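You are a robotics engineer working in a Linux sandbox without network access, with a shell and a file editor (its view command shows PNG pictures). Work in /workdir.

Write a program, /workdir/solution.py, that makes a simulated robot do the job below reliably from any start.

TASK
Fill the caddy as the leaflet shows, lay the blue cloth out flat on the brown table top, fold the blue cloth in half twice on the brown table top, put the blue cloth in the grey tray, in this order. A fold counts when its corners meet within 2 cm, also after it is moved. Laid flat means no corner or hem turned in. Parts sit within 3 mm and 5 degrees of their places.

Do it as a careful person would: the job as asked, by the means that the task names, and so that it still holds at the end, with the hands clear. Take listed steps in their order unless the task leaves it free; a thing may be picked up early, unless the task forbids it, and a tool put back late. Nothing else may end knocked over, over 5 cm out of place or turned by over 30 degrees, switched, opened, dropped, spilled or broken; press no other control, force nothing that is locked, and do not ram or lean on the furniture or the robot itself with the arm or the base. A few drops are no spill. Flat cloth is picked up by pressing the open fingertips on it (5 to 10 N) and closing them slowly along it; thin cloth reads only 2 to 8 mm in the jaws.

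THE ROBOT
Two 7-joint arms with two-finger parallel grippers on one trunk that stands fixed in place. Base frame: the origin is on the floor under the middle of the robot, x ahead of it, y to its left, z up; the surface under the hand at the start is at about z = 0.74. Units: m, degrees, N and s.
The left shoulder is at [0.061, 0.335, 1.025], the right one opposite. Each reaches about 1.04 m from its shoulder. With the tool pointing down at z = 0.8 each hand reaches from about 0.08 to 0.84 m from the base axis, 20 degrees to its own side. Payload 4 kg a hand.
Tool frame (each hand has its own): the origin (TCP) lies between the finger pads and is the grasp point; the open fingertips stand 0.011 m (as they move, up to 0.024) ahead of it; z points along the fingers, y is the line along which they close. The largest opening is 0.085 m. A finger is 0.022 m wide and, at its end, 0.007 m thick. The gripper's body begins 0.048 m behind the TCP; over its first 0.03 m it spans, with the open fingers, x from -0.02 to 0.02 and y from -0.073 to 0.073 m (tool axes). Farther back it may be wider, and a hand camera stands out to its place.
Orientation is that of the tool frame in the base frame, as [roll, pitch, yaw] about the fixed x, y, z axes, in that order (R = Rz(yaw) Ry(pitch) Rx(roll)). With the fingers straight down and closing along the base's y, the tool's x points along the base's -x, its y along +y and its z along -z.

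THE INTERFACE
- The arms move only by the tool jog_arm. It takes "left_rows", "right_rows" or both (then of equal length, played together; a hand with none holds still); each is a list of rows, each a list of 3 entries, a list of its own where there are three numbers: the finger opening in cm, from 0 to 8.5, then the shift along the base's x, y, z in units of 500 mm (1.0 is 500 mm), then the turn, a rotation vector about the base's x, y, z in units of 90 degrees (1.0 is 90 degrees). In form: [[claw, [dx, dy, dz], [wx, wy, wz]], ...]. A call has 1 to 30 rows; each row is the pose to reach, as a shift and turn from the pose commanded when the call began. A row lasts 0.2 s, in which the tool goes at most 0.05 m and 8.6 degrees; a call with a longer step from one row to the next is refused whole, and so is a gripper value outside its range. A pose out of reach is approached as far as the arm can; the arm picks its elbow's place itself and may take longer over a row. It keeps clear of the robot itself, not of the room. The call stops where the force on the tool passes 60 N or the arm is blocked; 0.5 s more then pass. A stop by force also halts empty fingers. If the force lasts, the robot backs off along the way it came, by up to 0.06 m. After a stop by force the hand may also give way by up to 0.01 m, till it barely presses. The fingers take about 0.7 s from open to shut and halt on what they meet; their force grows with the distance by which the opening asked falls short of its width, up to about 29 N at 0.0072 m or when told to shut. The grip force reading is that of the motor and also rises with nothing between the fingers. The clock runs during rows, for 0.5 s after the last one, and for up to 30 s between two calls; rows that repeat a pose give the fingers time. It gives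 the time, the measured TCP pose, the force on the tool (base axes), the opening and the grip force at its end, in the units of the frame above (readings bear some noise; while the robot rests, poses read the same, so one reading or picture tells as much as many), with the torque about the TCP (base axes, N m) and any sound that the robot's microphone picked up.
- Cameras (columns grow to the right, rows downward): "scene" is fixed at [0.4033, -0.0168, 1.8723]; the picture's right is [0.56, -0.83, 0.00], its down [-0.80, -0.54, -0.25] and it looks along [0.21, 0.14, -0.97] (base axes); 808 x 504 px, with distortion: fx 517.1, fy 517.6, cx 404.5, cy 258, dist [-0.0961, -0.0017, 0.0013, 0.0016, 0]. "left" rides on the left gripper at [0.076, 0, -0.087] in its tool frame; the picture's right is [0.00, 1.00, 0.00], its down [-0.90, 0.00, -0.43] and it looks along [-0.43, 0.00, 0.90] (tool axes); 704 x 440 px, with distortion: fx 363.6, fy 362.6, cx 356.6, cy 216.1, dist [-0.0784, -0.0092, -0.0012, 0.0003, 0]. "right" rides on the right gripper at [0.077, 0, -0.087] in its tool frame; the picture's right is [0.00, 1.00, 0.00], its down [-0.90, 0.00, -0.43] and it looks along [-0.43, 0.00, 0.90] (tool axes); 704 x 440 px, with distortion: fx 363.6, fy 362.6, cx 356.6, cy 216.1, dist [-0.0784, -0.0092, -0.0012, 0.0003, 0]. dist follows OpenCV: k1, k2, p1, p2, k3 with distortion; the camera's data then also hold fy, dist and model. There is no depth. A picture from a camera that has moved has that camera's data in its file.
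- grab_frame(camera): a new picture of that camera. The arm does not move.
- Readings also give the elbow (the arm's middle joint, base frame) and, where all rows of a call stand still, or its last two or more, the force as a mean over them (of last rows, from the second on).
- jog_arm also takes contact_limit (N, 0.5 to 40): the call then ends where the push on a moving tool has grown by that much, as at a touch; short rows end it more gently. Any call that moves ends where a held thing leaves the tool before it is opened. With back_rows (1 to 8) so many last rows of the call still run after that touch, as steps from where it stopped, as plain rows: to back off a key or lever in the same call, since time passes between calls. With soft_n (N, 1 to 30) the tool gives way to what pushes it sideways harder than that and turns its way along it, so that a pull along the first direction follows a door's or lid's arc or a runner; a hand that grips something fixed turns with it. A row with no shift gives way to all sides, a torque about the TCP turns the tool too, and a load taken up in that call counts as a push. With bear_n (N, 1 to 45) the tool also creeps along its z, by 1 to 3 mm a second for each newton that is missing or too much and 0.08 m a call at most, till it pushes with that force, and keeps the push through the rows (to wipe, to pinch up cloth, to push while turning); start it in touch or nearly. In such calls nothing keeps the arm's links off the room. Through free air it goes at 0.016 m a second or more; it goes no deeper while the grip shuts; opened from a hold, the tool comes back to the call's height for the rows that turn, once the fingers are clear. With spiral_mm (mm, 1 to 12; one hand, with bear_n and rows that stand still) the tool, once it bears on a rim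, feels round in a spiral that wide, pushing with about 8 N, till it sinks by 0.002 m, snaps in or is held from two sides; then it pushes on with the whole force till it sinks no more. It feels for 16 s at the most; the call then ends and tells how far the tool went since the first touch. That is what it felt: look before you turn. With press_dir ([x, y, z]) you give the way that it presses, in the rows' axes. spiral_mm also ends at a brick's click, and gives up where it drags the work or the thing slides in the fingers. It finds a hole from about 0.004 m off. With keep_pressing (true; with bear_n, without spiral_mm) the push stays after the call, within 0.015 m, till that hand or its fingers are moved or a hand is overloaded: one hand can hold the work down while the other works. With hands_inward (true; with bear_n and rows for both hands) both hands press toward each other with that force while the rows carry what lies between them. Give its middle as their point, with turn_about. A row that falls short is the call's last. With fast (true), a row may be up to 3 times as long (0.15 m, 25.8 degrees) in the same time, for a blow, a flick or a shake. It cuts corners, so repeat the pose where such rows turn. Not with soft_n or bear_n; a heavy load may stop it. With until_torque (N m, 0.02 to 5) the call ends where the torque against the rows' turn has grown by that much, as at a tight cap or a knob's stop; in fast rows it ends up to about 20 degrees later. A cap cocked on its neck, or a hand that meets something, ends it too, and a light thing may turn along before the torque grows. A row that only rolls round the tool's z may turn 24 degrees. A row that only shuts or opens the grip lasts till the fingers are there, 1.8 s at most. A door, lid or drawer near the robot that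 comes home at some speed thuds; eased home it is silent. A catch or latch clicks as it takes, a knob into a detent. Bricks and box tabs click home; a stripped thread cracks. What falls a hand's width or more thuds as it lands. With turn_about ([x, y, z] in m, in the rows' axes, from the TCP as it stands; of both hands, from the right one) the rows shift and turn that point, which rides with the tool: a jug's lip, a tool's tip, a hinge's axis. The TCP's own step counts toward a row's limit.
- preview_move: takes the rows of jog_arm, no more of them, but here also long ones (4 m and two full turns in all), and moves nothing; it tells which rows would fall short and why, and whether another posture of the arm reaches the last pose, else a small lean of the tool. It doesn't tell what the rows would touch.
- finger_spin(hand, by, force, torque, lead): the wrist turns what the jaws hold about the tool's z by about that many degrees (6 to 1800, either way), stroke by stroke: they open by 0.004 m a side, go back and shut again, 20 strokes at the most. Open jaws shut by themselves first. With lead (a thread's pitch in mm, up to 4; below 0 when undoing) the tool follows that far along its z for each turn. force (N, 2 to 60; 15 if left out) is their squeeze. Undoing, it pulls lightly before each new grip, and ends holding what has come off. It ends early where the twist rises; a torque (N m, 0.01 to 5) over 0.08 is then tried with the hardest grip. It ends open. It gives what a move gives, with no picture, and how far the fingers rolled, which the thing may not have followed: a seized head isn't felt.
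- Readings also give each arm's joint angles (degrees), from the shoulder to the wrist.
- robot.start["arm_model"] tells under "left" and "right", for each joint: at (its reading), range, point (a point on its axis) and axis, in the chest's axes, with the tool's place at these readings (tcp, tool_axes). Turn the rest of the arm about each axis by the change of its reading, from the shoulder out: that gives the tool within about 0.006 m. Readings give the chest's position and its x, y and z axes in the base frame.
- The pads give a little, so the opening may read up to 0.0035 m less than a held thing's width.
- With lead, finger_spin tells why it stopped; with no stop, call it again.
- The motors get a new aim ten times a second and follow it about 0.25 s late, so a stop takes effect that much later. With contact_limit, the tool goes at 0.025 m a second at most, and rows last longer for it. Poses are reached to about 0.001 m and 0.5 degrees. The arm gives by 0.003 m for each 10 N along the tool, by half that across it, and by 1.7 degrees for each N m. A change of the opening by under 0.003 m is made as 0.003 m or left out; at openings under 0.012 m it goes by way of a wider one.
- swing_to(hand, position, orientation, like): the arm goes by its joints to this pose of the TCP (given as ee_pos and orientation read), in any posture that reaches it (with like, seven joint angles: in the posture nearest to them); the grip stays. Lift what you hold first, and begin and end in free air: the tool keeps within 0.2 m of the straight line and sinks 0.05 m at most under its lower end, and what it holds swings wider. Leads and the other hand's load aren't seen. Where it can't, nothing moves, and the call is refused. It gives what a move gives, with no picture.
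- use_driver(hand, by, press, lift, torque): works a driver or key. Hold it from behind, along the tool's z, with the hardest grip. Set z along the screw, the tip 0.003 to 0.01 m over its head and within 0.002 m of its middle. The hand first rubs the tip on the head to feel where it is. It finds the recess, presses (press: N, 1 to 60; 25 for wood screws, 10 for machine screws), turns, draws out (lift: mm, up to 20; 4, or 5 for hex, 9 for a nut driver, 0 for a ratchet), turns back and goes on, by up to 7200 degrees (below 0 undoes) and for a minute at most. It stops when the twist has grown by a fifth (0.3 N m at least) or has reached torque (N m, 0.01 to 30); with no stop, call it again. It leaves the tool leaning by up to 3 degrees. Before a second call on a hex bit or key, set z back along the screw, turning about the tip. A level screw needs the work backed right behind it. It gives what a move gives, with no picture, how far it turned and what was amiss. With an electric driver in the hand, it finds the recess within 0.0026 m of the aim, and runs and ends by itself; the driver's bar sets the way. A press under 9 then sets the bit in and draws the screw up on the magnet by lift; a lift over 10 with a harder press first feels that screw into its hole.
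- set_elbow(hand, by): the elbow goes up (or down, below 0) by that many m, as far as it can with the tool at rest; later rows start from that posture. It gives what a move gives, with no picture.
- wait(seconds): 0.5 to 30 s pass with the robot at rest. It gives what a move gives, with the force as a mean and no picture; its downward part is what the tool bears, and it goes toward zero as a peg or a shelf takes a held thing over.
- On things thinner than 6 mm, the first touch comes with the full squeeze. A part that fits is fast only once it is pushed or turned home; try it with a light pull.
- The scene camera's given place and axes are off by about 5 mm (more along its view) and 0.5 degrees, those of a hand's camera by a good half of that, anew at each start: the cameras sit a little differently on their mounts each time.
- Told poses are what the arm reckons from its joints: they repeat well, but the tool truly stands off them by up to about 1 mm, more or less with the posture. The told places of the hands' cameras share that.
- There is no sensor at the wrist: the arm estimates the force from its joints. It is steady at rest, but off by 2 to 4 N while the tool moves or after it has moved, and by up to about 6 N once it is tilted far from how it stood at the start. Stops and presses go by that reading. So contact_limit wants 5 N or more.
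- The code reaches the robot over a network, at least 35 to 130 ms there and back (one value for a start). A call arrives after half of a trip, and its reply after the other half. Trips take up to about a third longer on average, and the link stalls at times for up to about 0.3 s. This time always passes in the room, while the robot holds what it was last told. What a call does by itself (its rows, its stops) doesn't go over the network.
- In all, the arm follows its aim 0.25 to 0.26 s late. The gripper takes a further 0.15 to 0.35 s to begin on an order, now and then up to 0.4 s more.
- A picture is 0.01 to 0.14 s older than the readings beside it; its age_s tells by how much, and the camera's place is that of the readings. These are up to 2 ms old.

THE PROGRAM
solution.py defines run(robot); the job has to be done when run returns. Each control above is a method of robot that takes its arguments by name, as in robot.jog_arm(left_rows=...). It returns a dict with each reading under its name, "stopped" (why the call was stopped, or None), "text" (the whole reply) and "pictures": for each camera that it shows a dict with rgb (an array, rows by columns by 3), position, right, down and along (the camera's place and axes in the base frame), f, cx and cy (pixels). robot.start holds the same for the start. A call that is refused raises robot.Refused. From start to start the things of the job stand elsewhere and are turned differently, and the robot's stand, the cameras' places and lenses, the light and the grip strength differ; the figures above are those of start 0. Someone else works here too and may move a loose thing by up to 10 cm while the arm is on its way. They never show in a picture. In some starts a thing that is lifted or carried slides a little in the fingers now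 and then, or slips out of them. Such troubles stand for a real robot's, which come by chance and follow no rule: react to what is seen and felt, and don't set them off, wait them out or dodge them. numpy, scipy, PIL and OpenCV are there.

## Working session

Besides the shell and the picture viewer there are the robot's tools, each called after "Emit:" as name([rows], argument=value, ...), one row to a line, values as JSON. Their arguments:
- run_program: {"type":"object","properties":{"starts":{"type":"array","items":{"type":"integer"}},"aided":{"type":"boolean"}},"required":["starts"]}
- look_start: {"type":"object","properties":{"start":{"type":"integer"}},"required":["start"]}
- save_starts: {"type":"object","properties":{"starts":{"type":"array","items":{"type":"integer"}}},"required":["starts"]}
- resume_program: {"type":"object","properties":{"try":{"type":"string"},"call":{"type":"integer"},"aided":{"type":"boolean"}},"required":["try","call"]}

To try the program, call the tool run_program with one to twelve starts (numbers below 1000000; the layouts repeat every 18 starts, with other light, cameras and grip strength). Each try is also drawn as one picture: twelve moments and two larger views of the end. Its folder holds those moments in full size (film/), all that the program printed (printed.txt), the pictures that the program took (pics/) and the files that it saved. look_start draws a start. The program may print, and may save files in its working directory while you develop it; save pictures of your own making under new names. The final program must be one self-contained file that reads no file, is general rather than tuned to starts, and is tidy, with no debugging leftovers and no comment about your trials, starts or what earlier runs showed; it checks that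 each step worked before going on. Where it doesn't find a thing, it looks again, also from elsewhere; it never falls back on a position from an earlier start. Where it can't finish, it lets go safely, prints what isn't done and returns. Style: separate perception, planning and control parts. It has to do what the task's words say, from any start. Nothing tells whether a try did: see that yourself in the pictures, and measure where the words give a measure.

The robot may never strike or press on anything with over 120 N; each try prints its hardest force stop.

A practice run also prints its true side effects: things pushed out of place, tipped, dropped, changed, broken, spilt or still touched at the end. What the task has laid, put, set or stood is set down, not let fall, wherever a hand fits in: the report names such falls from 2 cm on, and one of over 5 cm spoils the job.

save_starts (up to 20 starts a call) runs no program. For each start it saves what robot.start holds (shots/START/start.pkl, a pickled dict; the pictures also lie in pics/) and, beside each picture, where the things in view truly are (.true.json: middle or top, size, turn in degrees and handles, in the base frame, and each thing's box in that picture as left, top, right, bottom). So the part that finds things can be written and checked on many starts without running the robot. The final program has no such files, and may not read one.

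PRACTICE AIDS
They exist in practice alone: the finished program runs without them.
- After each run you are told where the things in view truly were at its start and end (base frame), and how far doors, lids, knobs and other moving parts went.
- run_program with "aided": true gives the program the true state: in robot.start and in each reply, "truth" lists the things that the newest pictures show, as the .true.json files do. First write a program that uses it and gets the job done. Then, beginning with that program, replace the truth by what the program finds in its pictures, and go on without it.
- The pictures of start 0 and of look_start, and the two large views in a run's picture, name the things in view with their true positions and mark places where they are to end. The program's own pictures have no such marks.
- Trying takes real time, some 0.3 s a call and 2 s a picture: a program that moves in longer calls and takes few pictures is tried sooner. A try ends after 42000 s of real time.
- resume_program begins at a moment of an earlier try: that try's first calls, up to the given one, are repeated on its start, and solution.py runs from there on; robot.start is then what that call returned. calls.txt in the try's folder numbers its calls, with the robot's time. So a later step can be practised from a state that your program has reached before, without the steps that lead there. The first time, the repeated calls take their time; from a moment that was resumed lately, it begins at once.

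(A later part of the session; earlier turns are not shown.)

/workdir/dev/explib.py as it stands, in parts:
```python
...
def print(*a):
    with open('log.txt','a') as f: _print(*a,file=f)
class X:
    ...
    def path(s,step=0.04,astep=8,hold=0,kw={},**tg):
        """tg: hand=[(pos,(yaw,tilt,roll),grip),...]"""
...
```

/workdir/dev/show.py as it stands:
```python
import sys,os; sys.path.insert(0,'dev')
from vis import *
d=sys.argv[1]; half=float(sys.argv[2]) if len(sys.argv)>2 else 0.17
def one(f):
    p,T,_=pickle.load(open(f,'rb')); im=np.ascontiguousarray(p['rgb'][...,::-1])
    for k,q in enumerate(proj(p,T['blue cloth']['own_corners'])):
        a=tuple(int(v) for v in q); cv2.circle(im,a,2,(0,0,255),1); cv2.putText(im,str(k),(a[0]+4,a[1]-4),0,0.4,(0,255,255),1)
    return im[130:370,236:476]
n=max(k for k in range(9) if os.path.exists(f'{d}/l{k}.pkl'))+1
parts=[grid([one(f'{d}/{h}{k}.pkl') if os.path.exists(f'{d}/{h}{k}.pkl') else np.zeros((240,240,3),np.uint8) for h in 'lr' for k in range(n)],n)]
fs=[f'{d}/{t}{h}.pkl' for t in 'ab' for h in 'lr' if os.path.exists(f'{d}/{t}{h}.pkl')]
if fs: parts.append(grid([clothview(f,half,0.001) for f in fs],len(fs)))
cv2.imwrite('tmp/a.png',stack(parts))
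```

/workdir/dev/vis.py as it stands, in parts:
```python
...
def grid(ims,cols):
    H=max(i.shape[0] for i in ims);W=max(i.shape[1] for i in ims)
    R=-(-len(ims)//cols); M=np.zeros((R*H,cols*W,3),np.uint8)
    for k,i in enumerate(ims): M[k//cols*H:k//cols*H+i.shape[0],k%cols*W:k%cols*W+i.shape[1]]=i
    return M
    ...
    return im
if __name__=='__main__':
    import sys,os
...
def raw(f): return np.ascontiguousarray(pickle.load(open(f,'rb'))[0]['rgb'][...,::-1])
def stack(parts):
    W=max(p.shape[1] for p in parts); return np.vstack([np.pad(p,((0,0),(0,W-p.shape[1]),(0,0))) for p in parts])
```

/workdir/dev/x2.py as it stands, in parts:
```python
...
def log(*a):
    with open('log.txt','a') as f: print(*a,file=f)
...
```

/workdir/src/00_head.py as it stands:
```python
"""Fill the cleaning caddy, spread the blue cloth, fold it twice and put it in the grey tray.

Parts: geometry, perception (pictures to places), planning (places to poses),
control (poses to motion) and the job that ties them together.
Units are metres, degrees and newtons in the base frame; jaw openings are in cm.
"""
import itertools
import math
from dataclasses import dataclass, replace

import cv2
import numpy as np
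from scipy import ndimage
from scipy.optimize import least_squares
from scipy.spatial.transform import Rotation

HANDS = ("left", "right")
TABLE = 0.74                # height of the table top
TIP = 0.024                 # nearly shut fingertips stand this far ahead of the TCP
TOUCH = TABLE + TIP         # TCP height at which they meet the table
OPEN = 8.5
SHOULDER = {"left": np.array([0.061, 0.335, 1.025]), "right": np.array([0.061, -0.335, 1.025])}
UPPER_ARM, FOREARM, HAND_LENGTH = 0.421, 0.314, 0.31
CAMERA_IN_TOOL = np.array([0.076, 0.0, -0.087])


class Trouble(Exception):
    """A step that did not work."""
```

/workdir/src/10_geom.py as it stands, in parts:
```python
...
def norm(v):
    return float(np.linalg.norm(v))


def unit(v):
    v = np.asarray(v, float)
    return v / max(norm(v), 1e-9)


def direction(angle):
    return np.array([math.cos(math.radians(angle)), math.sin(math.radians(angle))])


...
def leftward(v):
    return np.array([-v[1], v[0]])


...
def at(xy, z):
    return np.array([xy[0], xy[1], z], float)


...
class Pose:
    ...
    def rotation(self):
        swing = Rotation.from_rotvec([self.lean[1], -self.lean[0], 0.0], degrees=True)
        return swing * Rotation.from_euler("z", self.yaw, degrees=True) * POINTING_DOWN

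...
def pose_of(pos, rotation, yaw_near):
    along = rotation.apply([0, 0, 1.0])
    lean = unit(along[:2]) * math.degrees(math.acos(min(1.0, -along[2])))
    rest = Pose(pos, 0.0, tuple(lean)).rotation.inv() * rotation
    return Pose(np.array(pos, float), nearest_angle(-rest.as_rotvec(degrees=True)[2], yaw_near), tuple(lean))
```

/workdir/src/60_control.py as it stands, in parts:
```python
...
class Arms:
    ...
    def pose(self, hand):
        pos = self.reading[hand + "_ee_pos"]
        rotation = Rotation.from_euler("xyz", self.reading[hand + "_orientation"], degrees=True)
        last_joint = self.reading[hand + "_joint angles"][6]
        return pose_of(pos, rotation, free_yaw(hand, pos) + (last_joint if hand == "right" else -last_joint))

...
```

```bash
cd /workdir; python3 dev/show.py runs/015_start17 0.15; cat runs/015_start17/log.txt
```

```text
start # 1 t 155.5 rt 2 |l [0.424, 0.085, 1.049] -90 F[-2.9, -1.8, 0.8] o0.0848 |r [0.425, -0.255, 1.05] -270 F[1.0, 0.3, -0.3] o0.0853
     [[462, 63, 11], [495, -206, 14], [515, -214, 5], [460, 68, 2]] 0.48 0.768
shut 5 0.028 10 # 5 t 167.5 rt 115 |l [0.445, 0.044, 0.766] -124 F[-1.8, -0.5, 9.0] o0.0025
     [[461, 65, 21], [500, -191, 14], [522, -197, 5], [471, 66, 3]] 0.44 0.773
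up # 6 t 168.4 rt 128 |l [0.445, 0.045, 0.796] -124 F[0.4, -0.6, 0.7] o0.002
     [[460, 65, 51], [500, -191, 14], [522, -198, 5], [467, 71, 2]] 0.45 0.792
away # 10 t 173.1 rt 176 |l [0.445, 0.045, 0.819] -124 F[-1.1, -1.5, 1.0] o0.05
     [[460, 69, 9], [501, -191, 14], [522, -198, 5], [457, 81, 3]] 0.48 0.763
shut 6.5 0.036 10 # 14 t 184.3 rt 283 |l [0.439, 0.049, 0.766] -122 F[-1.5, 0.6, 10.0] o0.0035
     [[452, 69, 28], [504, -174, 14], [526, -179, 5], [450, 68, 29]] 0.42 0.775
up # 15 t 185.1 rt 293 |l [0.437, 0.051, 0.794] -122 F[-1.3, -0.2, 0.1] o0.0032
     [[450, 70, 57], [506, -166, 14], [528, -169, 4], [448, 70, 58]] 0.4 0.804
away # 19 t 190.0 rt 344 |l [0.437, 0.051, 0.82] -122 F[-2.0, -0.5, 1.7] o0.0653
     [[450, 77, 21], [507, -169, 13], [528, -172, 5], [447, 90, 9]] 0.46 0.766
shut 5 0.018 10 # 23 t 199.4 rt 409 |l [0.439, 0.074, 0.764] -118 F[-2.2, 1.5, 11.0] o0.0025
     [[441, 79, 20], [507, -169, 13], [528, -173, 5], [442, 80, 14]] 0.44 0.773
up # 24 t 200.2 rt 417 |l [0.438, 0.074, 0.796] -118 F[-1.5, 0.2, 0.9] o0.0025
     [[441, 79, 52], [506, -164, 14], [528, -168, 5], [441, 80, 46]] 0.42 0.805
away # 28 t 204.4 rt 444 |l [0.438, 0.074, 0.82] -118 F[-0.1, -0.2, 0.7] o0.0505
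     [[448, 82, 14], [506, -164, 14], [528, -168, 5], [442, 83, 7]] 0.43 0.774
shut 3.5 0.024 18 # 32 t 214.3 rt 513 |l [0.433, 0.061, 0.766] -116 F[-4.1, 1.3, 17.8] o0.004
     [[445, 81, 31], [508, -155, 14], [530, -157, 5], [446, 79, 9]] 0.4 0.775
up # 33 t 215.1 rt 522 |l [0.432, 0.062, 0.791] -116 F[0.7, 0.4, 0.4] o0.0035
     [[444, 83, 56], [508, -153, 14], [530, -155, 5], [444, 81, 34]] 0.4 0.796
away # 37 t 219.2 rt 560 |l [0.432, 0.062, 0.818] -116 F[1.0, -0.5, 0.4] o0.0355
     [[438, 90, 26], [508, -154, 14], [530, -155, 5], [438, 87, 6]] 0.43 0.772
shut 6.5 0.028 10 # 41 t 229.8 rt 633 |l [0.426, 0.061, 0.765] -114 F[-1.0, -1.1, 10.4] o0.0035
     [[440, 87, 26], [508, -146, 14], [530, -145, 4], [435, 82, 6]] 0.37 0.78
up # 42 t 230.6 rt 641 |l [0.426, 0.062, 0.796] -114 F[-1.7, -1.0, 1.1] o0.0035
     [[440, 88, 56], [508, -143, 14], [530, -142, 4], [435, 84, 37]] 0.36 0.809
away # 46 t 235.0 rt 673 |l [0.427, 0.062, 0.82] -114 F[0.1, -0.7, 1.4] o0.0655
     [[449, 87, 17], [508, -143, 14], [530, -142, 5], [444, 73, 1]] 0.41 0.779
```

View /workdir/tmp/a.png

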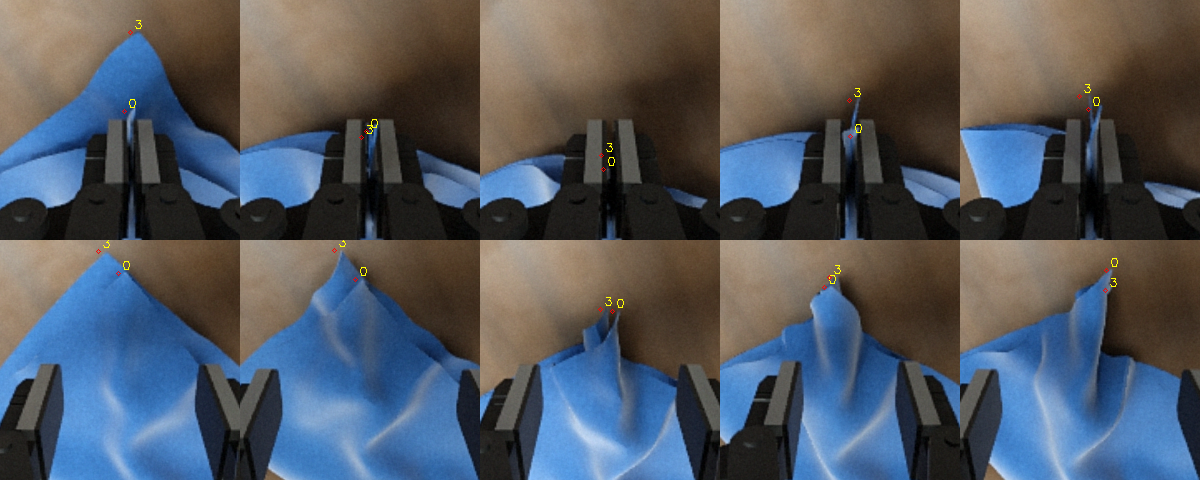

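```bash
cd /workdir
python3 - <<'E'
import json,glob,numpy as np
for s in range(18):
    T={}
    for f in glob.glob(f'shots/{s}/pics/*.true.json'):
        for t in json.load(open(f))['things']: T.setdefault(t['name'],t)
    tb=T['brown table top']['top']; c=T.get('cleaning caddy'); g=T.get('grey tray'); cl=T.get('blue cloth')
    o=f"{s:2d} near {tb[0]-.395:.3f} yt {tb[1]:.2f} "
    if c:
        a=np.radians(c['yaw']); u=np.array([np.cos(a),np.sin(a)]); v=np.array([-u[1],u[0]]); P=[np.array(c['centre'][:2])+i*.102*u+j*.028*v for i in(-1,1) for j in(-1,1)]
        p=min(P,key=lambda q:q[1]); o+=f"caddy {c['centre'][0]:.2f},{c['centre'][1]:.2f} @{c['yaw']%180:3.0f} low({p[0]:.2f},{p[1]:.2f}) "
    if g: o+=f"tray {g['centre'][0]:.2f},{g['centre'][1]:.2f} @{(g['yaw']+45)%90-45:3.0f} "
    if cl: o+=f"cloth {cl['centre'][0]:.2f},{cl['centre'][1]:.2f} {cl['lies_open']}"
    print(o)
E
```

```text
 0 near 0.345 yt -0.18 caddy 0.73,0.48 @ 69 low(0.72,0.38) tray 0.65,-0.16 @ 24 cloth 0.57,0.14 0.22
 1 near 0.245 yt -0.18 caddy 0.45,0.26 @150 low(0.53,0.19) tray 0.48,-0.12 @ -4 cloth 0.50,0.07 0.3
 2 near 0.295 yt -0.23 caddy 0.57,0.23 @ 49 low(0.52,0.14) tray 0.54,-0.21 @ -9 cloth 0.51,0.04 0.21
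 3 near 0.345 yt -0.28 caddy 0.65,0.20 @ 94 low(0.63,0.10) tray 0.60,-0.26 @ 24 cloth 0.55,0.02 0.22
 4 near 0.345 yt -0.23 caddy 0.65,0.29 @  6 low(0.56,0.26) tray 0.64,-0.24 @  1 cloth 0.55,0.10 0.3
 5 near 0.245 yt -0.23 caddy 0.62,0.26 @ 92 low(0.59,0.15) tray 0.46,-0.23 @ 35 cloth 0.53,0.06 0.26
 6 near 0.345 yt -0.18 caddy 0.58,0.38 @ 85 low(0.60,0.27) tray 0.69,-0.14 @  7 cloth 0.58,0.12 0.23
 7 near 0.245 yt -0.33 caddy 0.61,0.38 @165 low(0.70,0.33) tray 0.38,-0.26 @ -6 cloth 0.51,-0.06 0.23
 8 near 0.345 yt -0.18 caddy 0.70,0.30 @ 84 low(0.71,0.20) tray 0.52,-0.13 @  7 cloth 0.62,0.09 0.28
 9 near 0.345 yt -0.33 caddy 0.48,0.10 @177 low(0.58,0.07) tray 0.54,-0.34 @ -6 cloth 0.60,-0.08 0.26
10 near 0.295 yt -0.18 caddy 0.66,0.41 @ 35 low(0.59,0.33) tray 0.53,-0.14 @  0 cloth 0.57,0.10 0.19
11 near 0.295 yt -0.28 caddy 0.58,0.44 @157 low(0.66,0.38) cloth 0.54,0.03 0.28
12 near 0.295 yt -0.23 caddy 0.63,0.29 @ 61 low(0.61,0.18) tray 0.56,-0.21 @-18 cloth 0.49,0.07 0.22
13 near 0.345 yt -0.23 caddy 0.67,0.33 @ 76 low(0.67,0.22) tray 0.59,-0.24 @  3 cloth 0.54,0.06 0.35
14 near 0.245 yt -0.23 caddy 0.59,0.45 @ 82 low(0.60,0.34) tray 0.51,-0.23 @-26 cloth 0.48,0.09 0.25
15 near 0.295 yt -0.23 caddy 0.61,0.24 @ 81 low(0.62,0.14) tray 0.62,-0.20 @-19 cloth 0.56,0.06 0.26
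16 near 0.345 yt -0.13 caddy 0.65,0.34 @ 32 low(0.57,0.26) tray 0.62,-0.11 @  6 cloth 0.56,0.14 0.22
17 near 0.245 yt -0.18 caddy 0.59,0.31 @ 84 low(0.61,0.20) tray 0.46,-0.18 @  4 cloth 0.52,0.10 0.26
```

```bash
cd /workdir; python3 dev/vis.py tmp/a.png 4 0.15 0.001 runs/004_start{1,2,3,4,5,7,8,9,10,13,14,17}/cloth.pkl
```

```text
(no output)
```

View /workdir/tmp/a.png

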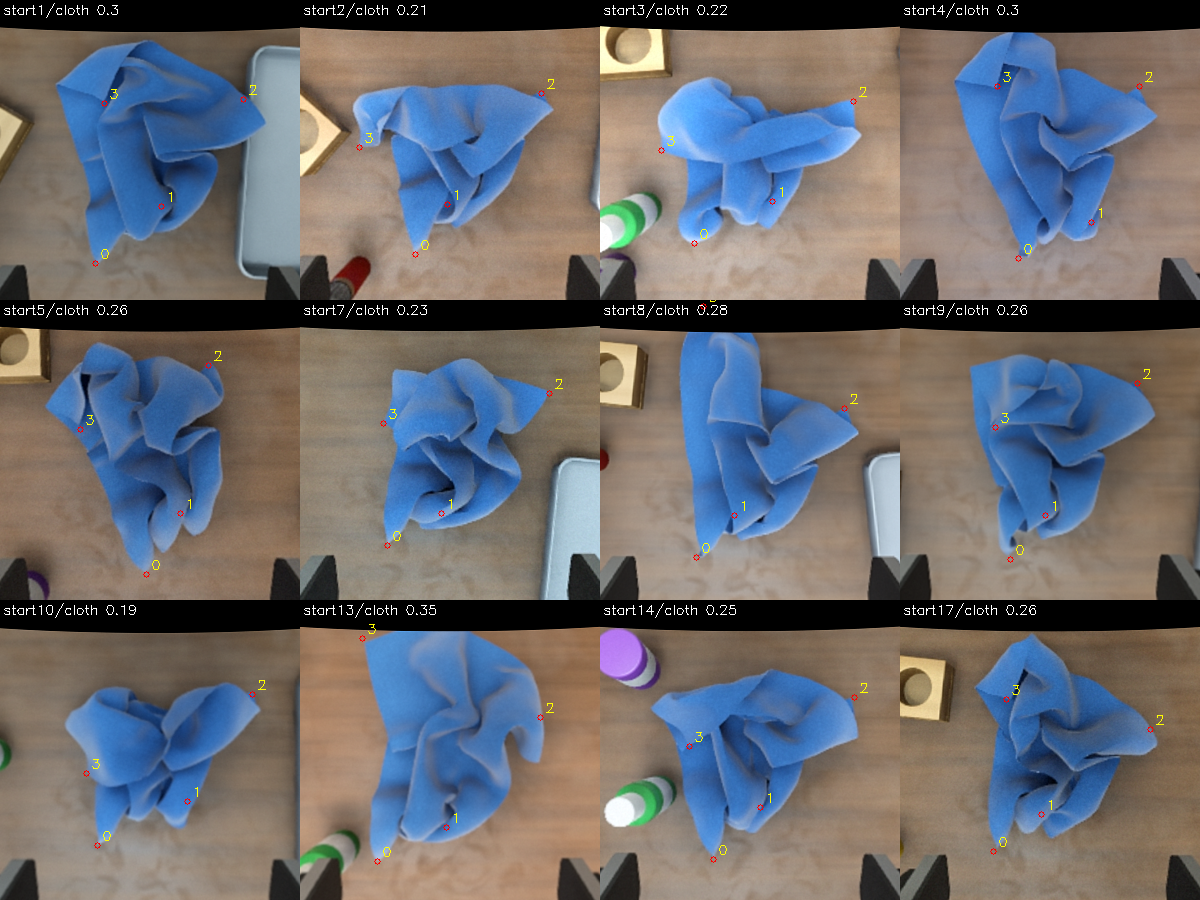

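```bash
cd /workdir; python3 - <<'E'
import sys; sys.path.insert(0,'dev')
from vis import *
a=raw('runs/004_start1/caddy0.pkl'); b=raw('runs/004_start8/screen.pkl')
z=lambda im,x0,y0:cv2.resize(im[y0:y0+70,x0:x0+70],None,fx=5,fy=5,interpolation=cv2.INTER_CUBIC)
cv2.imwrite('tmp/a.png',stack([np.hstack([a,b]),np.hstack([z(a,195,240),z(a,450,240),z(b,195,240),z(b,450,240)])]))
p,T,R=pickle.load(open('runs/004_start1/caddy0.pkl','rb')); print({k:v for k,v in p.items() if k!='rgb'},R['left_ee_pos'],R['left_orientation'],R['left_opening'])
E
```

```text
{'position': array([0.4155, 0.196 , 0.9856]), 'right': array([-0.8672,  0.4981, -0.0047]), 'down': array([0.4477, 0.7834, 0.4311]), 'along': array([ 0.2184,  0.3717, -0.9023]), 'f': 363.6, 'cx': 356.6, 'cy': 216.1, 'fy': 362.6, 'dist': array([-0.0784, -0.0092, -0.0012,  0.0003,  0.    ]), 'model': 'radial', 'age_s': 0.098} [0.4537, 0.2628, 0.9001] [-179.7, 0.0, -119.9] 0.0852
```

View /workdir/tmp/a.png

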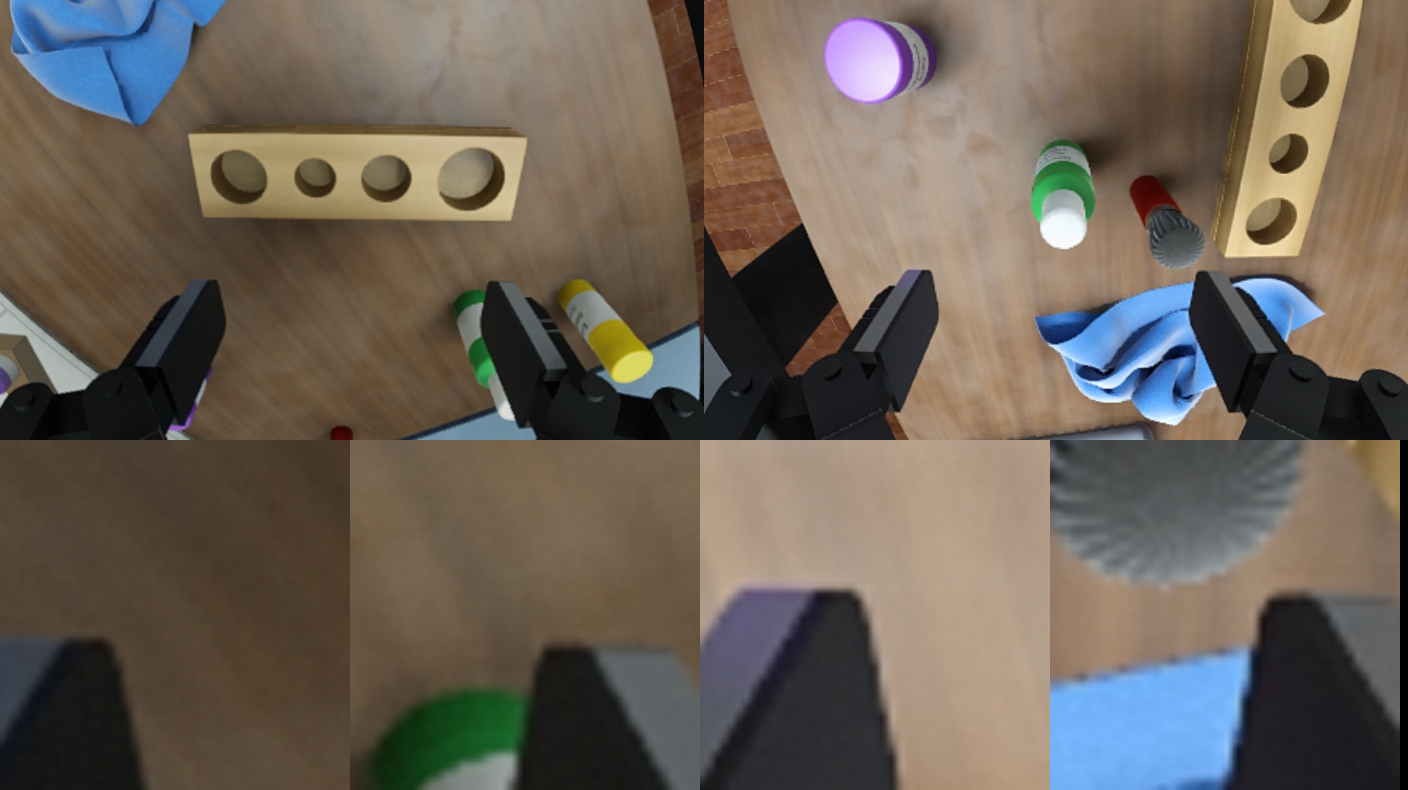

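```bash
cd /workdir; cat > src/20_view.py <<'E'
# ---------------------------------------------------------------- perception: cameras

class View:
    """A picture and its camera. mount corrects the told place: a shift and a turn in the camera's axes."""

    def __init__(self, picture, mount=(0.0,) * 6):
        told = np.array([picture["right"], picture["down"], picture["along"]], float)
        self.origin = np.asarray(picture["position"], float) + np.asarray(mount[:3]) @ told
        self.axes = cv2.Rodrigues(np.asarray(mount[3:], float))[0] @ told
        self.matrix = np.array([[picture["f"], 0, picture["cx"]], [0, picture["fy"], picture["cy"]], [0, 0, 1.0]])
        self.distortion = np.asarray(picture["dist"], float)
        self.picture = picture

    @cached_property
    def rgb(self):
        return np.asarray(self.picture["rgb"], np.float32)

    def project(self, points):
        local = (np.asarray(points, float) - self.origin) @ self.axes.T
        depth = np.maximum(local[..., 2], 1e-3)
        x, y = local[..., 0] / depth, local[..., 1] / depth
        r2 = x * x + y * y
        k1, k2, p1, p2, k3 = self.distortion
        radial = 1 + r2 * (k1 + r2 * (k2 + r2 * k3))
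        u = (x * radial + 2 * p1 * x * y + p2 * (r2 + 2 * x * x)) * self.matrix[0, 0] + self.matrix[0, 2]
        v = (y * radial + 2 * p2 * x * y + p1 * (r2 + 2 * y * y)) * self.matrix[1, 1] + self.matrix[1, 2]
        return np.where((r2 < 2.2)[..., None], np.stack([u, v], -1), -1000.0)

    def rays(self, pixels):
        pixels = np.asarray(pixels, float)
        flat = cv2.undistortPoints(pixels.reshape(-1, 1, 2), self.matrix, self.distortion).reshape(pixels.shape)
        return np.concatenate([flat, np.ones(flat.shape[:-1] + (1,))], -1) @ self.axes

    def on_level(self, pixels, z):
        rays = self.rays(pixels)
        return self.origin + rays * ((z - self.origin[2]) / rays[..., 2:])

    def shows(self, points, border=3):
        pixels = self.project(points)
        rows, columns = self.picture["rgb"].shape[:2]
        return np.all((pixels > border) & (pixels < [columns - 1 - border, rows - 1 - border]), -1)

    def sample(self, image, points, outside=0.0):
        return read_pixels(image, self.project(points), outside)


def read_pixels(image, pixels, outside=0.0):
    """The image at these (column, row) places."""
    places = np.asarray(pixels, np.float32)
    table = places.reshape(-1, places.shape[-2], 2)
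    values = cv2.remap(image, table[..., 0], table[..., 1], cv2.INTER_LINEAR, borderValue=(outside,) * 4)
    return values.reshape(places.shape[:-1] + image.shape[2:])


def edges_near(image, pixels, normals, reach):
    """Along each normal, where the image rises most steeply, and how steeply."""
    steps = np.arange(-reach - 1, reach + 1.01, 0.25)
    profile = read_pixels(image, pixels[:, None] + steps[None, :, None] * normals[:, None], np.nan)
    slope = np.nan_to_num(ndimage.gaussian_filter1d(profile, 3, axis=1, order=1, mode="nearest")) * 4
    best = 4 + np.argmax(slope[:, 4:-4], 1)
    rows = np.arange(len(pixels))
    before, peak, after = (slope[rows, best + k] for k in (-2, 0, 2))
    fine = np.clip(0.25 * (before - after) / np.minimum(before - 2 * peak + after, -1e-9), -0.5, 0.5)
    return pixels + (steps[best] + fine)[:, None] * normals, peak


def pad_outline(opening):
    """Points on the outline of the wide open finger pads and points just off it, in the tool frame."""
    on, off = [], []
    for side in (-1, 1):
        y = side * opening / 2
        for x in np.linspace(-0.007, 0.008, 10):
            on.append([x, y, OPEN_TIP]), off.append([x, y - side * 0.001, OPEN_TIP])
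        for z in np.linspace(OPEN_TIP - 0.03, OPEN_TIP - 0.005, 12):
            on.append([-PAD_HALF_WIDTH, y, z]), off.append([-PAD_HALF_WIDTH, y - side * 0.001, z])
        for outward in np.linspace(0.001, 0.0025, 6):
            on.append([PAD_HALF_WIDTH, y + side * outward, OPEN_TIP])
            off.append([PAD_HALF_WIDTH + 0.001, y + side * outward, OPEN_TIP])
    return np.array(on), np.array(off)


def find_mount(pictures, pose, opening):
    """How a hand's camera really sits, from its own open fingers. pose belongs to the last picture."""
    light = np.max([np.asarray(p["rgb"], np.float32).max(2) for p in pictures], 0)
    light = np.minimum(light, 90)
    on, off = (pose.pos + pose.rotation.apply(p) for p in pad_outline(opening))
    along = np.gradient(View(pictures[-1]).project(on), axis=0)

    def outline(mount):
        view = View(pictures[-1], mount)
        pixels = view.project(on)
        return pixels, view.project(off) - pixels

    pixels, outward = outline(np.zeros(6))
    for first, last in ((0, 10), (10, 22), (22, 28), (28, 38), (38, 50), (50, 56)):
        along[first:last] = unit(pixels[last - 1] - pixels[first])
    normals = along[:, ::-1] * [1, -1]
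    normals *= np.sign(np.sum(normals * outward, 1))[:, None]
    shifts = np.stack(np.meshgrid(np.arange(-36, 37), np.arange(-36, 37)), -1).reshape(-1, 1, 2)
    for finger in (slice(0, 28), slice(28, 56)):
        places, apart = pixels[finger] + shifts, 2 * normals[finger]
        contrast = np.log(read_pixels(light, places + apart, 1) + 10) - np.log(read_pixels(light, places - apart, 90) + 10)
        pixels[finger] += shifts[np.argmax(np.minimum(contrast, 0.7).sum(1))]
    light = np.max([np.asarray(p["rgb"], np.float32).mean(2) for p in pictures], 0)
    mount, spread = np.zeros(6), np.array([0.003] * 3 + [0.005] * 3)
    for reach in (3, 2, 1.5):
        found, _ = edges_near(light, pixels, normals, reach)

        def misfit(trial):
            across = np.sum((outline(trial * spread)[0] - found) * normals, 1)
            return np.concatenate([across / 0.8, trial])

        fit = least_squares(misfit, mount / spread, loss="soft_l1")
        mount = fit.x * spread
        pixels = outline(mount)[0]
    return mount if np.median(np.abs(fit.fun[:-6])) < 0.6 else None


E
python3 - <<'E'
s=open('/workdir/src/00_head.py').read()
s=s.replace("from dataclasses import dataclass, replace\n","from dataclasses import dataclass, replace\nfrom functools import cached_property\n")
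s=s.replace("OPEN = 8.5\n","OPEN = 8.5\nOPEN_TIP = 0.011            # and wide open ones this far\nPAD_HALF_WIDTH = 0.011\n")
open('/workdir/src/00_head.py','w').write(s)
E
cat > dev/lib.py <<'E'
import glob,pickle,sys,os
for _f in sorted(glob.glob('/workdir/src/[0-5]*.py')): exec(compile(open(_f).read(),_f,'exec'))
def load(f):
    p,T,R=pickle.load(open(f,'rb')); return p,T,R
def rpose(R,h): return pose_of(R[h+'_ee_pos'],Rotation.from_euler('xyz',R[h+'_orientation'],degrees=True),-180)
S12=[1,2,3,4,5,7,8,9,10,13,14,17]
E
cat > dev/t_cal.py <<'E'
exec(open('/workdir/dev/lib.py').read())
np.set_printoptions(precision=2,suppress=True,linewidth=150)
HX=np.array([-0.0725,-0.0235,0.0195,0.071])
def holes(view,c,yaw):
    # rough independent hole finder seeded by truth
    img=view.rgb.mean(2); out=[]
    for hx,r in zip(HX,(.018,.0125,.015,.0215)):
        q=np.array(c[:2])+hx*direction(yaw); a=np.linspace(0,2*np.pi,48,endpoint=False); ring=np.c_[np.cos(a),np.sin(a),0*a]
        for reach in(12,6,3,2):
            px=view.project(at(q,.77)+r*ring); n=view.project(at(q,.77)+(r+.001)*ring)-px; n/=np.linalg.norm(n,axis=1)[:,None]
            e,s=edges_near(img,px,n,reach); P=view.on_level(e,.77)[:,:2]
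            f=least_squares(lambda v:(np.linalg.norm(P-v[:2],axis=1)-v[2])*1e3,[*q,r],loss='cauchy',f_scale=.3); q=f.x[:2]
            if reach<5:r=f.x[2]
        out.append([*q,r,np.median(abs(f.fun))/1e3])
    return np.array(out)
if __name__=='__main__':
  for s in S12:
    D=[load(f'runs/004_start{s}/caddy{k}.pkl') for k in range(3)]
    m=find_mount([d[0] for d in D],rpose(D[-1][2],'left'),D[-1][2]['left_opening'])
    c=D[0][1]['cleaning caddy']
    if m is None: print(s,'none'); continue
    best=None
    for fl in(0,180):
        H=np.array([holes(View(d[0],m),c['centre'],c['yaw']+fl) for d in D])
        if best is None or H[...,3].mean()<best[1][...,3].mean(): best=fl,H
    H=best[1]; yaws=[rpose(d[2],'left').yaw for d in D]
    M=H[:,:,:2].mean(1); A=np.array([np.block([[np.eye(2),np.c_[direction(y),leftward(direction(y))]]]) for y in yaws]).reshape(6,4)
    sol=np.linalg.lstsq(A,M.ravel(),rcond=None)[0]
    u=direction(c['yaw']+best[0])
    print(s,best[0],m[:3]*1e3,np.degrees(m[3:]),'err fwd,left',sol[2:]*1e3,'hx',(H[:,:,:2].mean(0)-c['centre'][:2])@u*1e3,'r',H[:,:,2].mean(0)*1e3,round(H[...,3].mean()*1e3,2))
E
python3 dev/t_cal.py
```

```text
1 none
2 none
3 0 [0.15 0.74 0.74] [-0.11  0.09 -0.5 ] err fwd,left [-1.65  1.05] hx [-73.56 -25.97  17.66  70.29] r [17.72 12.8  15.39 20.85] 0.09
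4 0 [ 1.27  0.85 -3.67] [-0.05 -0.1  -0.26] err fwd,left [-0.7   0.66] hx [-73.7  -25.84  17.86  70.57] r [17.91 12.93 15.5  20.99] 0.1
5 none
7 0 [-2.05  2.97  0.38] [-0.16 -0.08 -0.15] err fwd,left [-0.01 -0.97] hx [-74.57 -26.74  17.09  69.96] r [17.93 12.95 15.51 21.04] 0.1
8 0 [-0.99  2.01  0.89] [ 0.06 -0.15  0.33] err fwd,left [-0.25  0.68] hx [-74.92 -27.02  16.78  69.38] r [17.85 12.92 15.45 20.88] 0.09
9 0 [ 0.85  2.82 -1.66] [-0.02 -0.86  0.3 ] err fwd,left [-1.17  1.17] hx [-73.78 -26.    17.84  70.51] r [17.87 12.92 15.48 20.95] 0.09
10 180 [-1.58  1.38  1.53] [-0.19  0.07 -0.01] err fwd,left [-0.54 -0.43] hx [-72.37 -19.31  24.5   72.27] r [20.42 15.34 12.81 18.03] 0.08
13 0 [ 0.03 -0.21 -7.41] [-0.   -0.28  0.34] err fwd,left [-0.74  0.4 ] hx [-74.05 -26.39  17.23  69.89] r [17.75 12.79 15.33 20.79] 0.09
14 0 [ 0.68  2.63 -3.84] [ 0.18 -0.04 -0.03] err fwd,left [0.7  0.18] hx [-73.7  -26.03  17.68  70.47] r [17.84 12.89 15.44 20.93] 0.1
17 0 [-1.38  2.21 -5.77] [ 0.11  0.6  -0.18] err fwd,left [ 1.07 -0.5 ] hx [-73.41 -25.54  18.33  71.15] r [17.9  12.99 15.53 20.98] 0.09
```

```bash
cd /workdir; cat > dev/t_cal2.py <<'E'
import sys; sys.argv=['x']; __name__='lib'
exec(open('/workdir/dev/t_cal.py').read())
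HX=np.array([-0.074,-0.0262,0.0176,0.0703]); RR=np.array([.018,.013,.0155,.021])
a=np.linspace(0,2*np.pi,48,endpoint=False); ring=np.c_[np.cos(a),np.sin(a),0*a]
M={}; pts=[]
for s in S12:
    D=[load(f'runs/004_start{s}/caddy{k}.pkl') for k in range(3)]; c=D[0][1]['cleaning caddy']
    obs=[]; Q=[]
    for d in D:
        v=View(d[0]); H=holes(v,c['centre'],c['yaw']); o=[]
        for q in H:
            px=v.project(at(q,.77)+q[2]*ring); n=v.project(at(q,.77)+(q[2]+.001)*ring)-px; n/=np.linalg.norm(n,axis=1)[:,None]
            o.append(edges_near(v.rgb.mean(2),px,n,2)[0])
        obs.append(np.array(o)); Q.append(H[:,:2])
    def res(z):
        m=z[:6]*np.r_[[.003]*3,[.005]*3]; q=z[6:14].reshape(4,2)*1e-3; r=[]
        for k,(d,o) in enumerate(zip(D,obs)):
            P=View(d[0],m).on_level(o,.77)[...,:2]+z[14+2*k:16+2*k]*1e-4
            r.append((np.linalg.norm(P-q[:,None],axis=2)-RR[:,None]-z[20]*1e-4).ravel()/2.5e-4)
        return np.r_[np.concatenate(r),z[:6],z[14:]]
    f=least_squares(res,np.r_[np.zeros(6),np.mean(Q,0).ravel()*1e3,np.zeros(7)],loss='soft_l1'); m=f.x[:6]*np.r_[[.003]*3,[.005]*3]; M[s]=m
    # finger edges back-projected on the pad plane
    p,_,R=D[-1]; pose=rpose(R,'left'); v=View(p,m); light=np.max([d[0]['rgb'].astype(np.float32).mean(2) for d in D],0)
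    on,off=(pose.pos+pose.rotation.apply(q) for q in pad_outline(R['left_opening'])); px=v.project(on); al=np.zeros_like(px); G=((0,10),(10,22),(22,28),(28,38),(38,50),(50,56))
    for i,j in G: al[i:j]=unit(px[j-1]-px[i])
    n=al[:,::-1]*[1,-1]; n*=np.sign(np.sum(n*(v.project(off)-px),1))[:,None]
    e,_=edges_near(light,px,n,6); dd=np.sum((e-px)*n,1)
    print(s,m[:3]*1e3,np.degrees(m[3:]),'edge px',np.array([np.median(dd[i:j]) for i,j in G]),f.x[20].round(1)); pts.append(dd)
print(np.median(pts,0)); pickle.dump(M,open('tmp/mounts.pkl','wb'))
E
python3 dev/t_cal2.py
```

```text
1 [ 1.58 -1.34  3.46] [0.39 0.15 0.09] edge px [ 0.12  0.21 -6.29 -1.32 -0.66 -6.32] -0.2
2 [1.57 3.9  3.64] [-0.19  0.11  0.07] edge px [-2.5  -1.67 -6.5  -0.23  1.09 -6.5 ] -0.5
3 [-1.67  1.39  1.26] [ 0.09 -0.15 -0.07] edge px [-2.96 -1.39 -3.49  3.06  4.19  6.29] -1.8
4 [ 0.5  -0.03 -1.6 ] [ 0.27 -0.15 -0.04] edge px [ 0.68 -0.69 -4.79  4.06  1.84 -3.32] -1.6
5 [0.19 2.19 4.35] [ 0.17 -0.01  0.03] edge px [-2.64 -0.54  3.39 -3.16 -1.84 -6.5 ] 0.8
7 [-1.59  3.56  1.76] [-0.34 -0.21 -0.09] edge px [ 4.02  3.39 -5.75 -0.43 -1.25 -6.26] -1.3
8 [-0.6   2.32  0.07] [0.06 0.15 0.04] edge px [-2.35 -1.39 -6.5   0.14  1.47 -6.5 ] -0.3
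9 [ 1.21  2.09 -0.99] [ 0.42 -0.44 -0.1 ] edge px [-1.75 -2.49 -5.36  3.08  2.57 -6.03] -0.7
10 [-1.05  1.2   1.29] [-0.04  0.08  0.03] edge px [ 1.43  1.35 -6.11 -1.81 -1.95 -6.17] -1.3
13 [ 0.55  0.88 -7.93] [-0.09 -0.01  0.01] edge px [-1.75 -0.12 -2.05 -0.01  1.8   0.58] -1.6
14 [ 0.27  2.16 -3.73] [ 0.12 -0.08 -0.08] edge px [-0.46 -1.52 -4.24  1.22  0.55 -5.68] -1.4
17 [-2.84  0.79 -6.58] [0.24 0.11 0.03] edge px [-0.48 -2.49 -2.58 -0.03 -1.27 -3.32] 0.0
[-1.53 -1.13 -1.13 -1.14 -1.15 -0.95 -1.05 -0.94 -1.13 -1.38 -0.93 -0.67 -1.01 -1.14 -0.94 -1.11 -0.96 -0.98 -0.91 -1.   -0.89 -1.09 -5.08 -5.06
 -5.04 -5.07 -4.58 -4.63 -0.07  0.03  0.11 -0.05  0.07 -0.05  0.04 -0.12 -0.23 -1.73  0.67  0.81  0.76  0.87  0.7   0.87  0.86  0.62  0.93  1.02
  0.85  0.73 -5.84 -6.11 -6.11 -5.85 -6.08 -6.05]
```

```bash
cd /workdir; cat > dev/t3.py <<'E'
exec(open('/workdir/dev/lib.py').read()); sys.path.insert(0,'dev'); import vis
M=pickle.load(open('tmp/mounts.pkl','rb')); ims=[]
for s in (1,7,8,13):
    D=[load(f'runs/004_start{s}/caddy{k}.pkl') for k in range(3)]; p,_,R=D[-1]; pose=rpose(R,'left')
    light=np.max([d[0]['rgb'] for d in D],0)[...,::-1]; on,off=(pose.pos+pose.rotation.apply(q) for q in pad_outline(R['left_opening']))
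    px=View(p,M[s]).project(on)
    for x0 in(180,455):
        im=cv2.resize(np.clip(light[255:385,x0:x0+75]*1.8,0,255).astype(np.uint8),None,fx=4,fy=4,interpolation=cv2.INTER_CUBIC)
        for q in px: cv2.circle(im,(int((q[0]-x0+.5)*4),int((q[1]-255+.5)*4)),1,(0,255,0),-1)
        ims.append(im)
cv2.imwrite('tmp/a.png',vis.grid(ims[2:6],4))
E
python3 dev/t3.py
```

```text
(no output)
```

View /workdir/tmp/a.png

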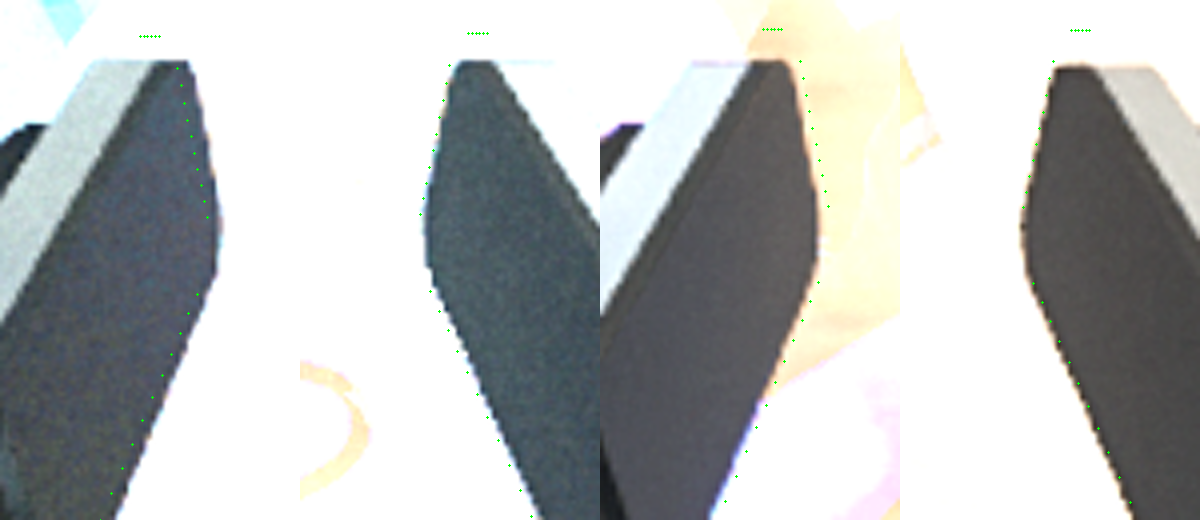

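```bash
cd /workdir; python3 - <<'E'
s=open('src/20_view.py').read()
a=s.index('def pad_outline'); 
s=s[:a]+'''def pad_edges(opening):
    """The straight pieces of a wide open hand's outline as its camera sees them: for each finger,
    (one end, other end, the way off the pad) in the tool frame. The pads' corners are rounded."""
    edges = []
    for side in (-1, 1):
        y, inward = side * opening / 2, [0, -side, 0]
        edges += [([-0.006, y, 0.011], [0.005, y, 0.011], inward),
                  ([-0.011, y, -0.019], [-0.011, y, 0.004], inward),
                  ([0.0102, y + side * 0.0008, 0.0086], [0.0102, y + side * 0.0024, 0.0086], [1, 0, 0])]
    return np.array(edges, float)


def find_mount(pictures, pose, opening):
    """How a hand's camera really sits, from its own open fingers. pose belongs to the last picture."""
    light = np.max([np.asarray(p["rgb"], np.float32).mean(2) for p in pictures], 0)
    edges = pad_edges(opening) @ pose.rotation.as_matrix().T
    points = pose.pos + np.linspace(edges[:, 0], edges[:, 1], 10, axis=1)
    told = View(pictures[-1])
    pixels = told.project(points)
    normals = np.array([leftward(unit(edge[-1] - edge[0])) for edge in pixels])
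    off_pad = told.project(points[:, 0] + 0.001 * edges[:, 2]) - pixels[:, 0]
    normals = np.repeat(normals * np.sign(np.sum(normals * off_pad, 1))[:, None], 10, 0)
    points, pixels = points.reshape(-1, 3), pixels.reshape(-1, 2)

    shifts = np.stack(np.meshgrid(np.arange(-36, 37), np.arange(-36, 37)), -1).reshape(-1, 1, 2)
    for finger in (slice(0, 30), slice(30, 60)):
        places, apart = pixels[finger] + shifts, 1.5 * normals[finger]
        contrast = np.log((read_pixels(light, places + apart) + 10) / (read_pixels(light, places - apart, 255) + 10))
        pixels[finger] += shifts[np.argmax(np.minimum(contrast, 0.8).sum(1))]

    mount, spread = np.zeros(6), np.repeat([0.003, 0.003], 3)
    for reach in (3, 2, 1.5):
        found, _ = edges_near(light, pixels, normals, reach)

        def misfit(trial):
            across = np.sum((View(pictures[-1], trial * spread).project(points) - found) * normals, 1)
            return np.concatenate([across / 1.2, trial])

        fit = least_squares(misfit, mount / spread, loss="soft_l1")
        mount = fit.x * spread
        pixels = View(pictures[-1], mount).project(points)
    return mount if np.percentile(np.abs(fit.fun[:-6]), 75) < 0.7 else None


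'''
open('src/20_view.py','w').write(s)
s=open('src/00_head.py').read()
s=s.replace("OPEN_TIP = 0.011            # and wide open ones this far\nPAD_HALF_WIDTH = 0.011\n","")
open('src/00_head.py','w').write(s)
E
sed -i 's/HX=np.array(\[-0.0725,-0.0235,0.0195,0.071\])/HX=np.array([-0.074,-0.0262,0.0176,0.0703])/; s/for fl in(0,180)/for fl in(0,)/' dev/t_cal.py; python3 dev/t_cal.py | cut -c1-170
```

```text
1 0 [ 0.91 -0.8   3.59] [-0.    0.01  0.29] err fwd,left [-1.09 -0.14] hx [-74.81 -27.1   16.64  69.28] r [17.92 12.96 15.45 20.91] 0.09
2 0 [1.76 3.19 4.76] [-0.03  0.03  0.13] err fwd,left [0.17 0.56] hx [-72.65 -25.06  18.57  71.2 ] r [17.83 12.89 15.39 20.89] 0.1
3 0 [-0.25  0.62  0.71] [-0.01 -0.03 -0.31] err fwd,left [-1.34  1.05] hx [-73.83 -26.17  17.49  70.15] r [17.75 12.81 15.4  20.85] 0.09
4 0 [ 1.44  0.89 -3.73] [ 0.01 -0.04 -0.32] err fwd,left [-0.42  0.63] hx [-73.66 -25.77  17.97  70.73] r [17.92 12.94 15.51 21.01] 0.1
5 0 [0.04 2.17 6.45] [-0.01 -0.04 -0.08] err fwd,left [-0.54  0.04] hx [-74.1  -26.35  17.4   70.14] r [17.95 12.96 15.39 20.8 ] 0.09
7 0 [-2.05  2.78  0.36] [-0.01 -0.04 -0.03] err fwd,left [ 0.44 -1.19] hx [-74.47 -26.62  17.25  70.19] r [17.94 12.96 15.53 21.07] 0.1
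8 0 [-0.52  1.96  0.83] [0.   0.02 0.17] err fwd,left [-0.52  0.55] hx [-74.76 -26.89  16.91  69.51] r [17.84 12.91 15.44 20.88] 0.09
9 0 [ 2.74  2.92 -1.71] [ 0.02 -0.12 -0.05] err fwd,left [-0.94  0.17] hx [-73.91 -26.08  17.78  70.49] r [17.89 12.93 15.49 20.96] 0.09
10 0 [-1.71  1.1   1.56] [-0.03  0.02 -0.01] err fwd,left [-0.02 -0.4 ] hx [-72.46 -24.65  19.18  71.95] r [17.88 12.82 15.38 20.82] 0.08
13 0 [ 0.88 -0.28 -7.41] [-0.01  0.    0.06] err fwd,left [-0.83  0.2 ] hx [-74.09 -26.42  17.19  69.84] r [17.75 12.79 15.33 20.79] 0.09
14 0 [ 0.57  2.74 -3.91] [ 0.01 -0.04  0.13] err fwd,left [ 0.09 -0.02] hx [-73.95 -26.29  17.38  70.11] r [17.84 12.88 15.42 20.9 ] 0.1
17 0 [-2.85  2.35 -5.84] [0.01 0.07 0.16] err fwd,left [0.73 0.1 ] hx [-73.22 -25.39  18.47  71.27] r [17.89 12.98 15.52 20.98] 0.09
```

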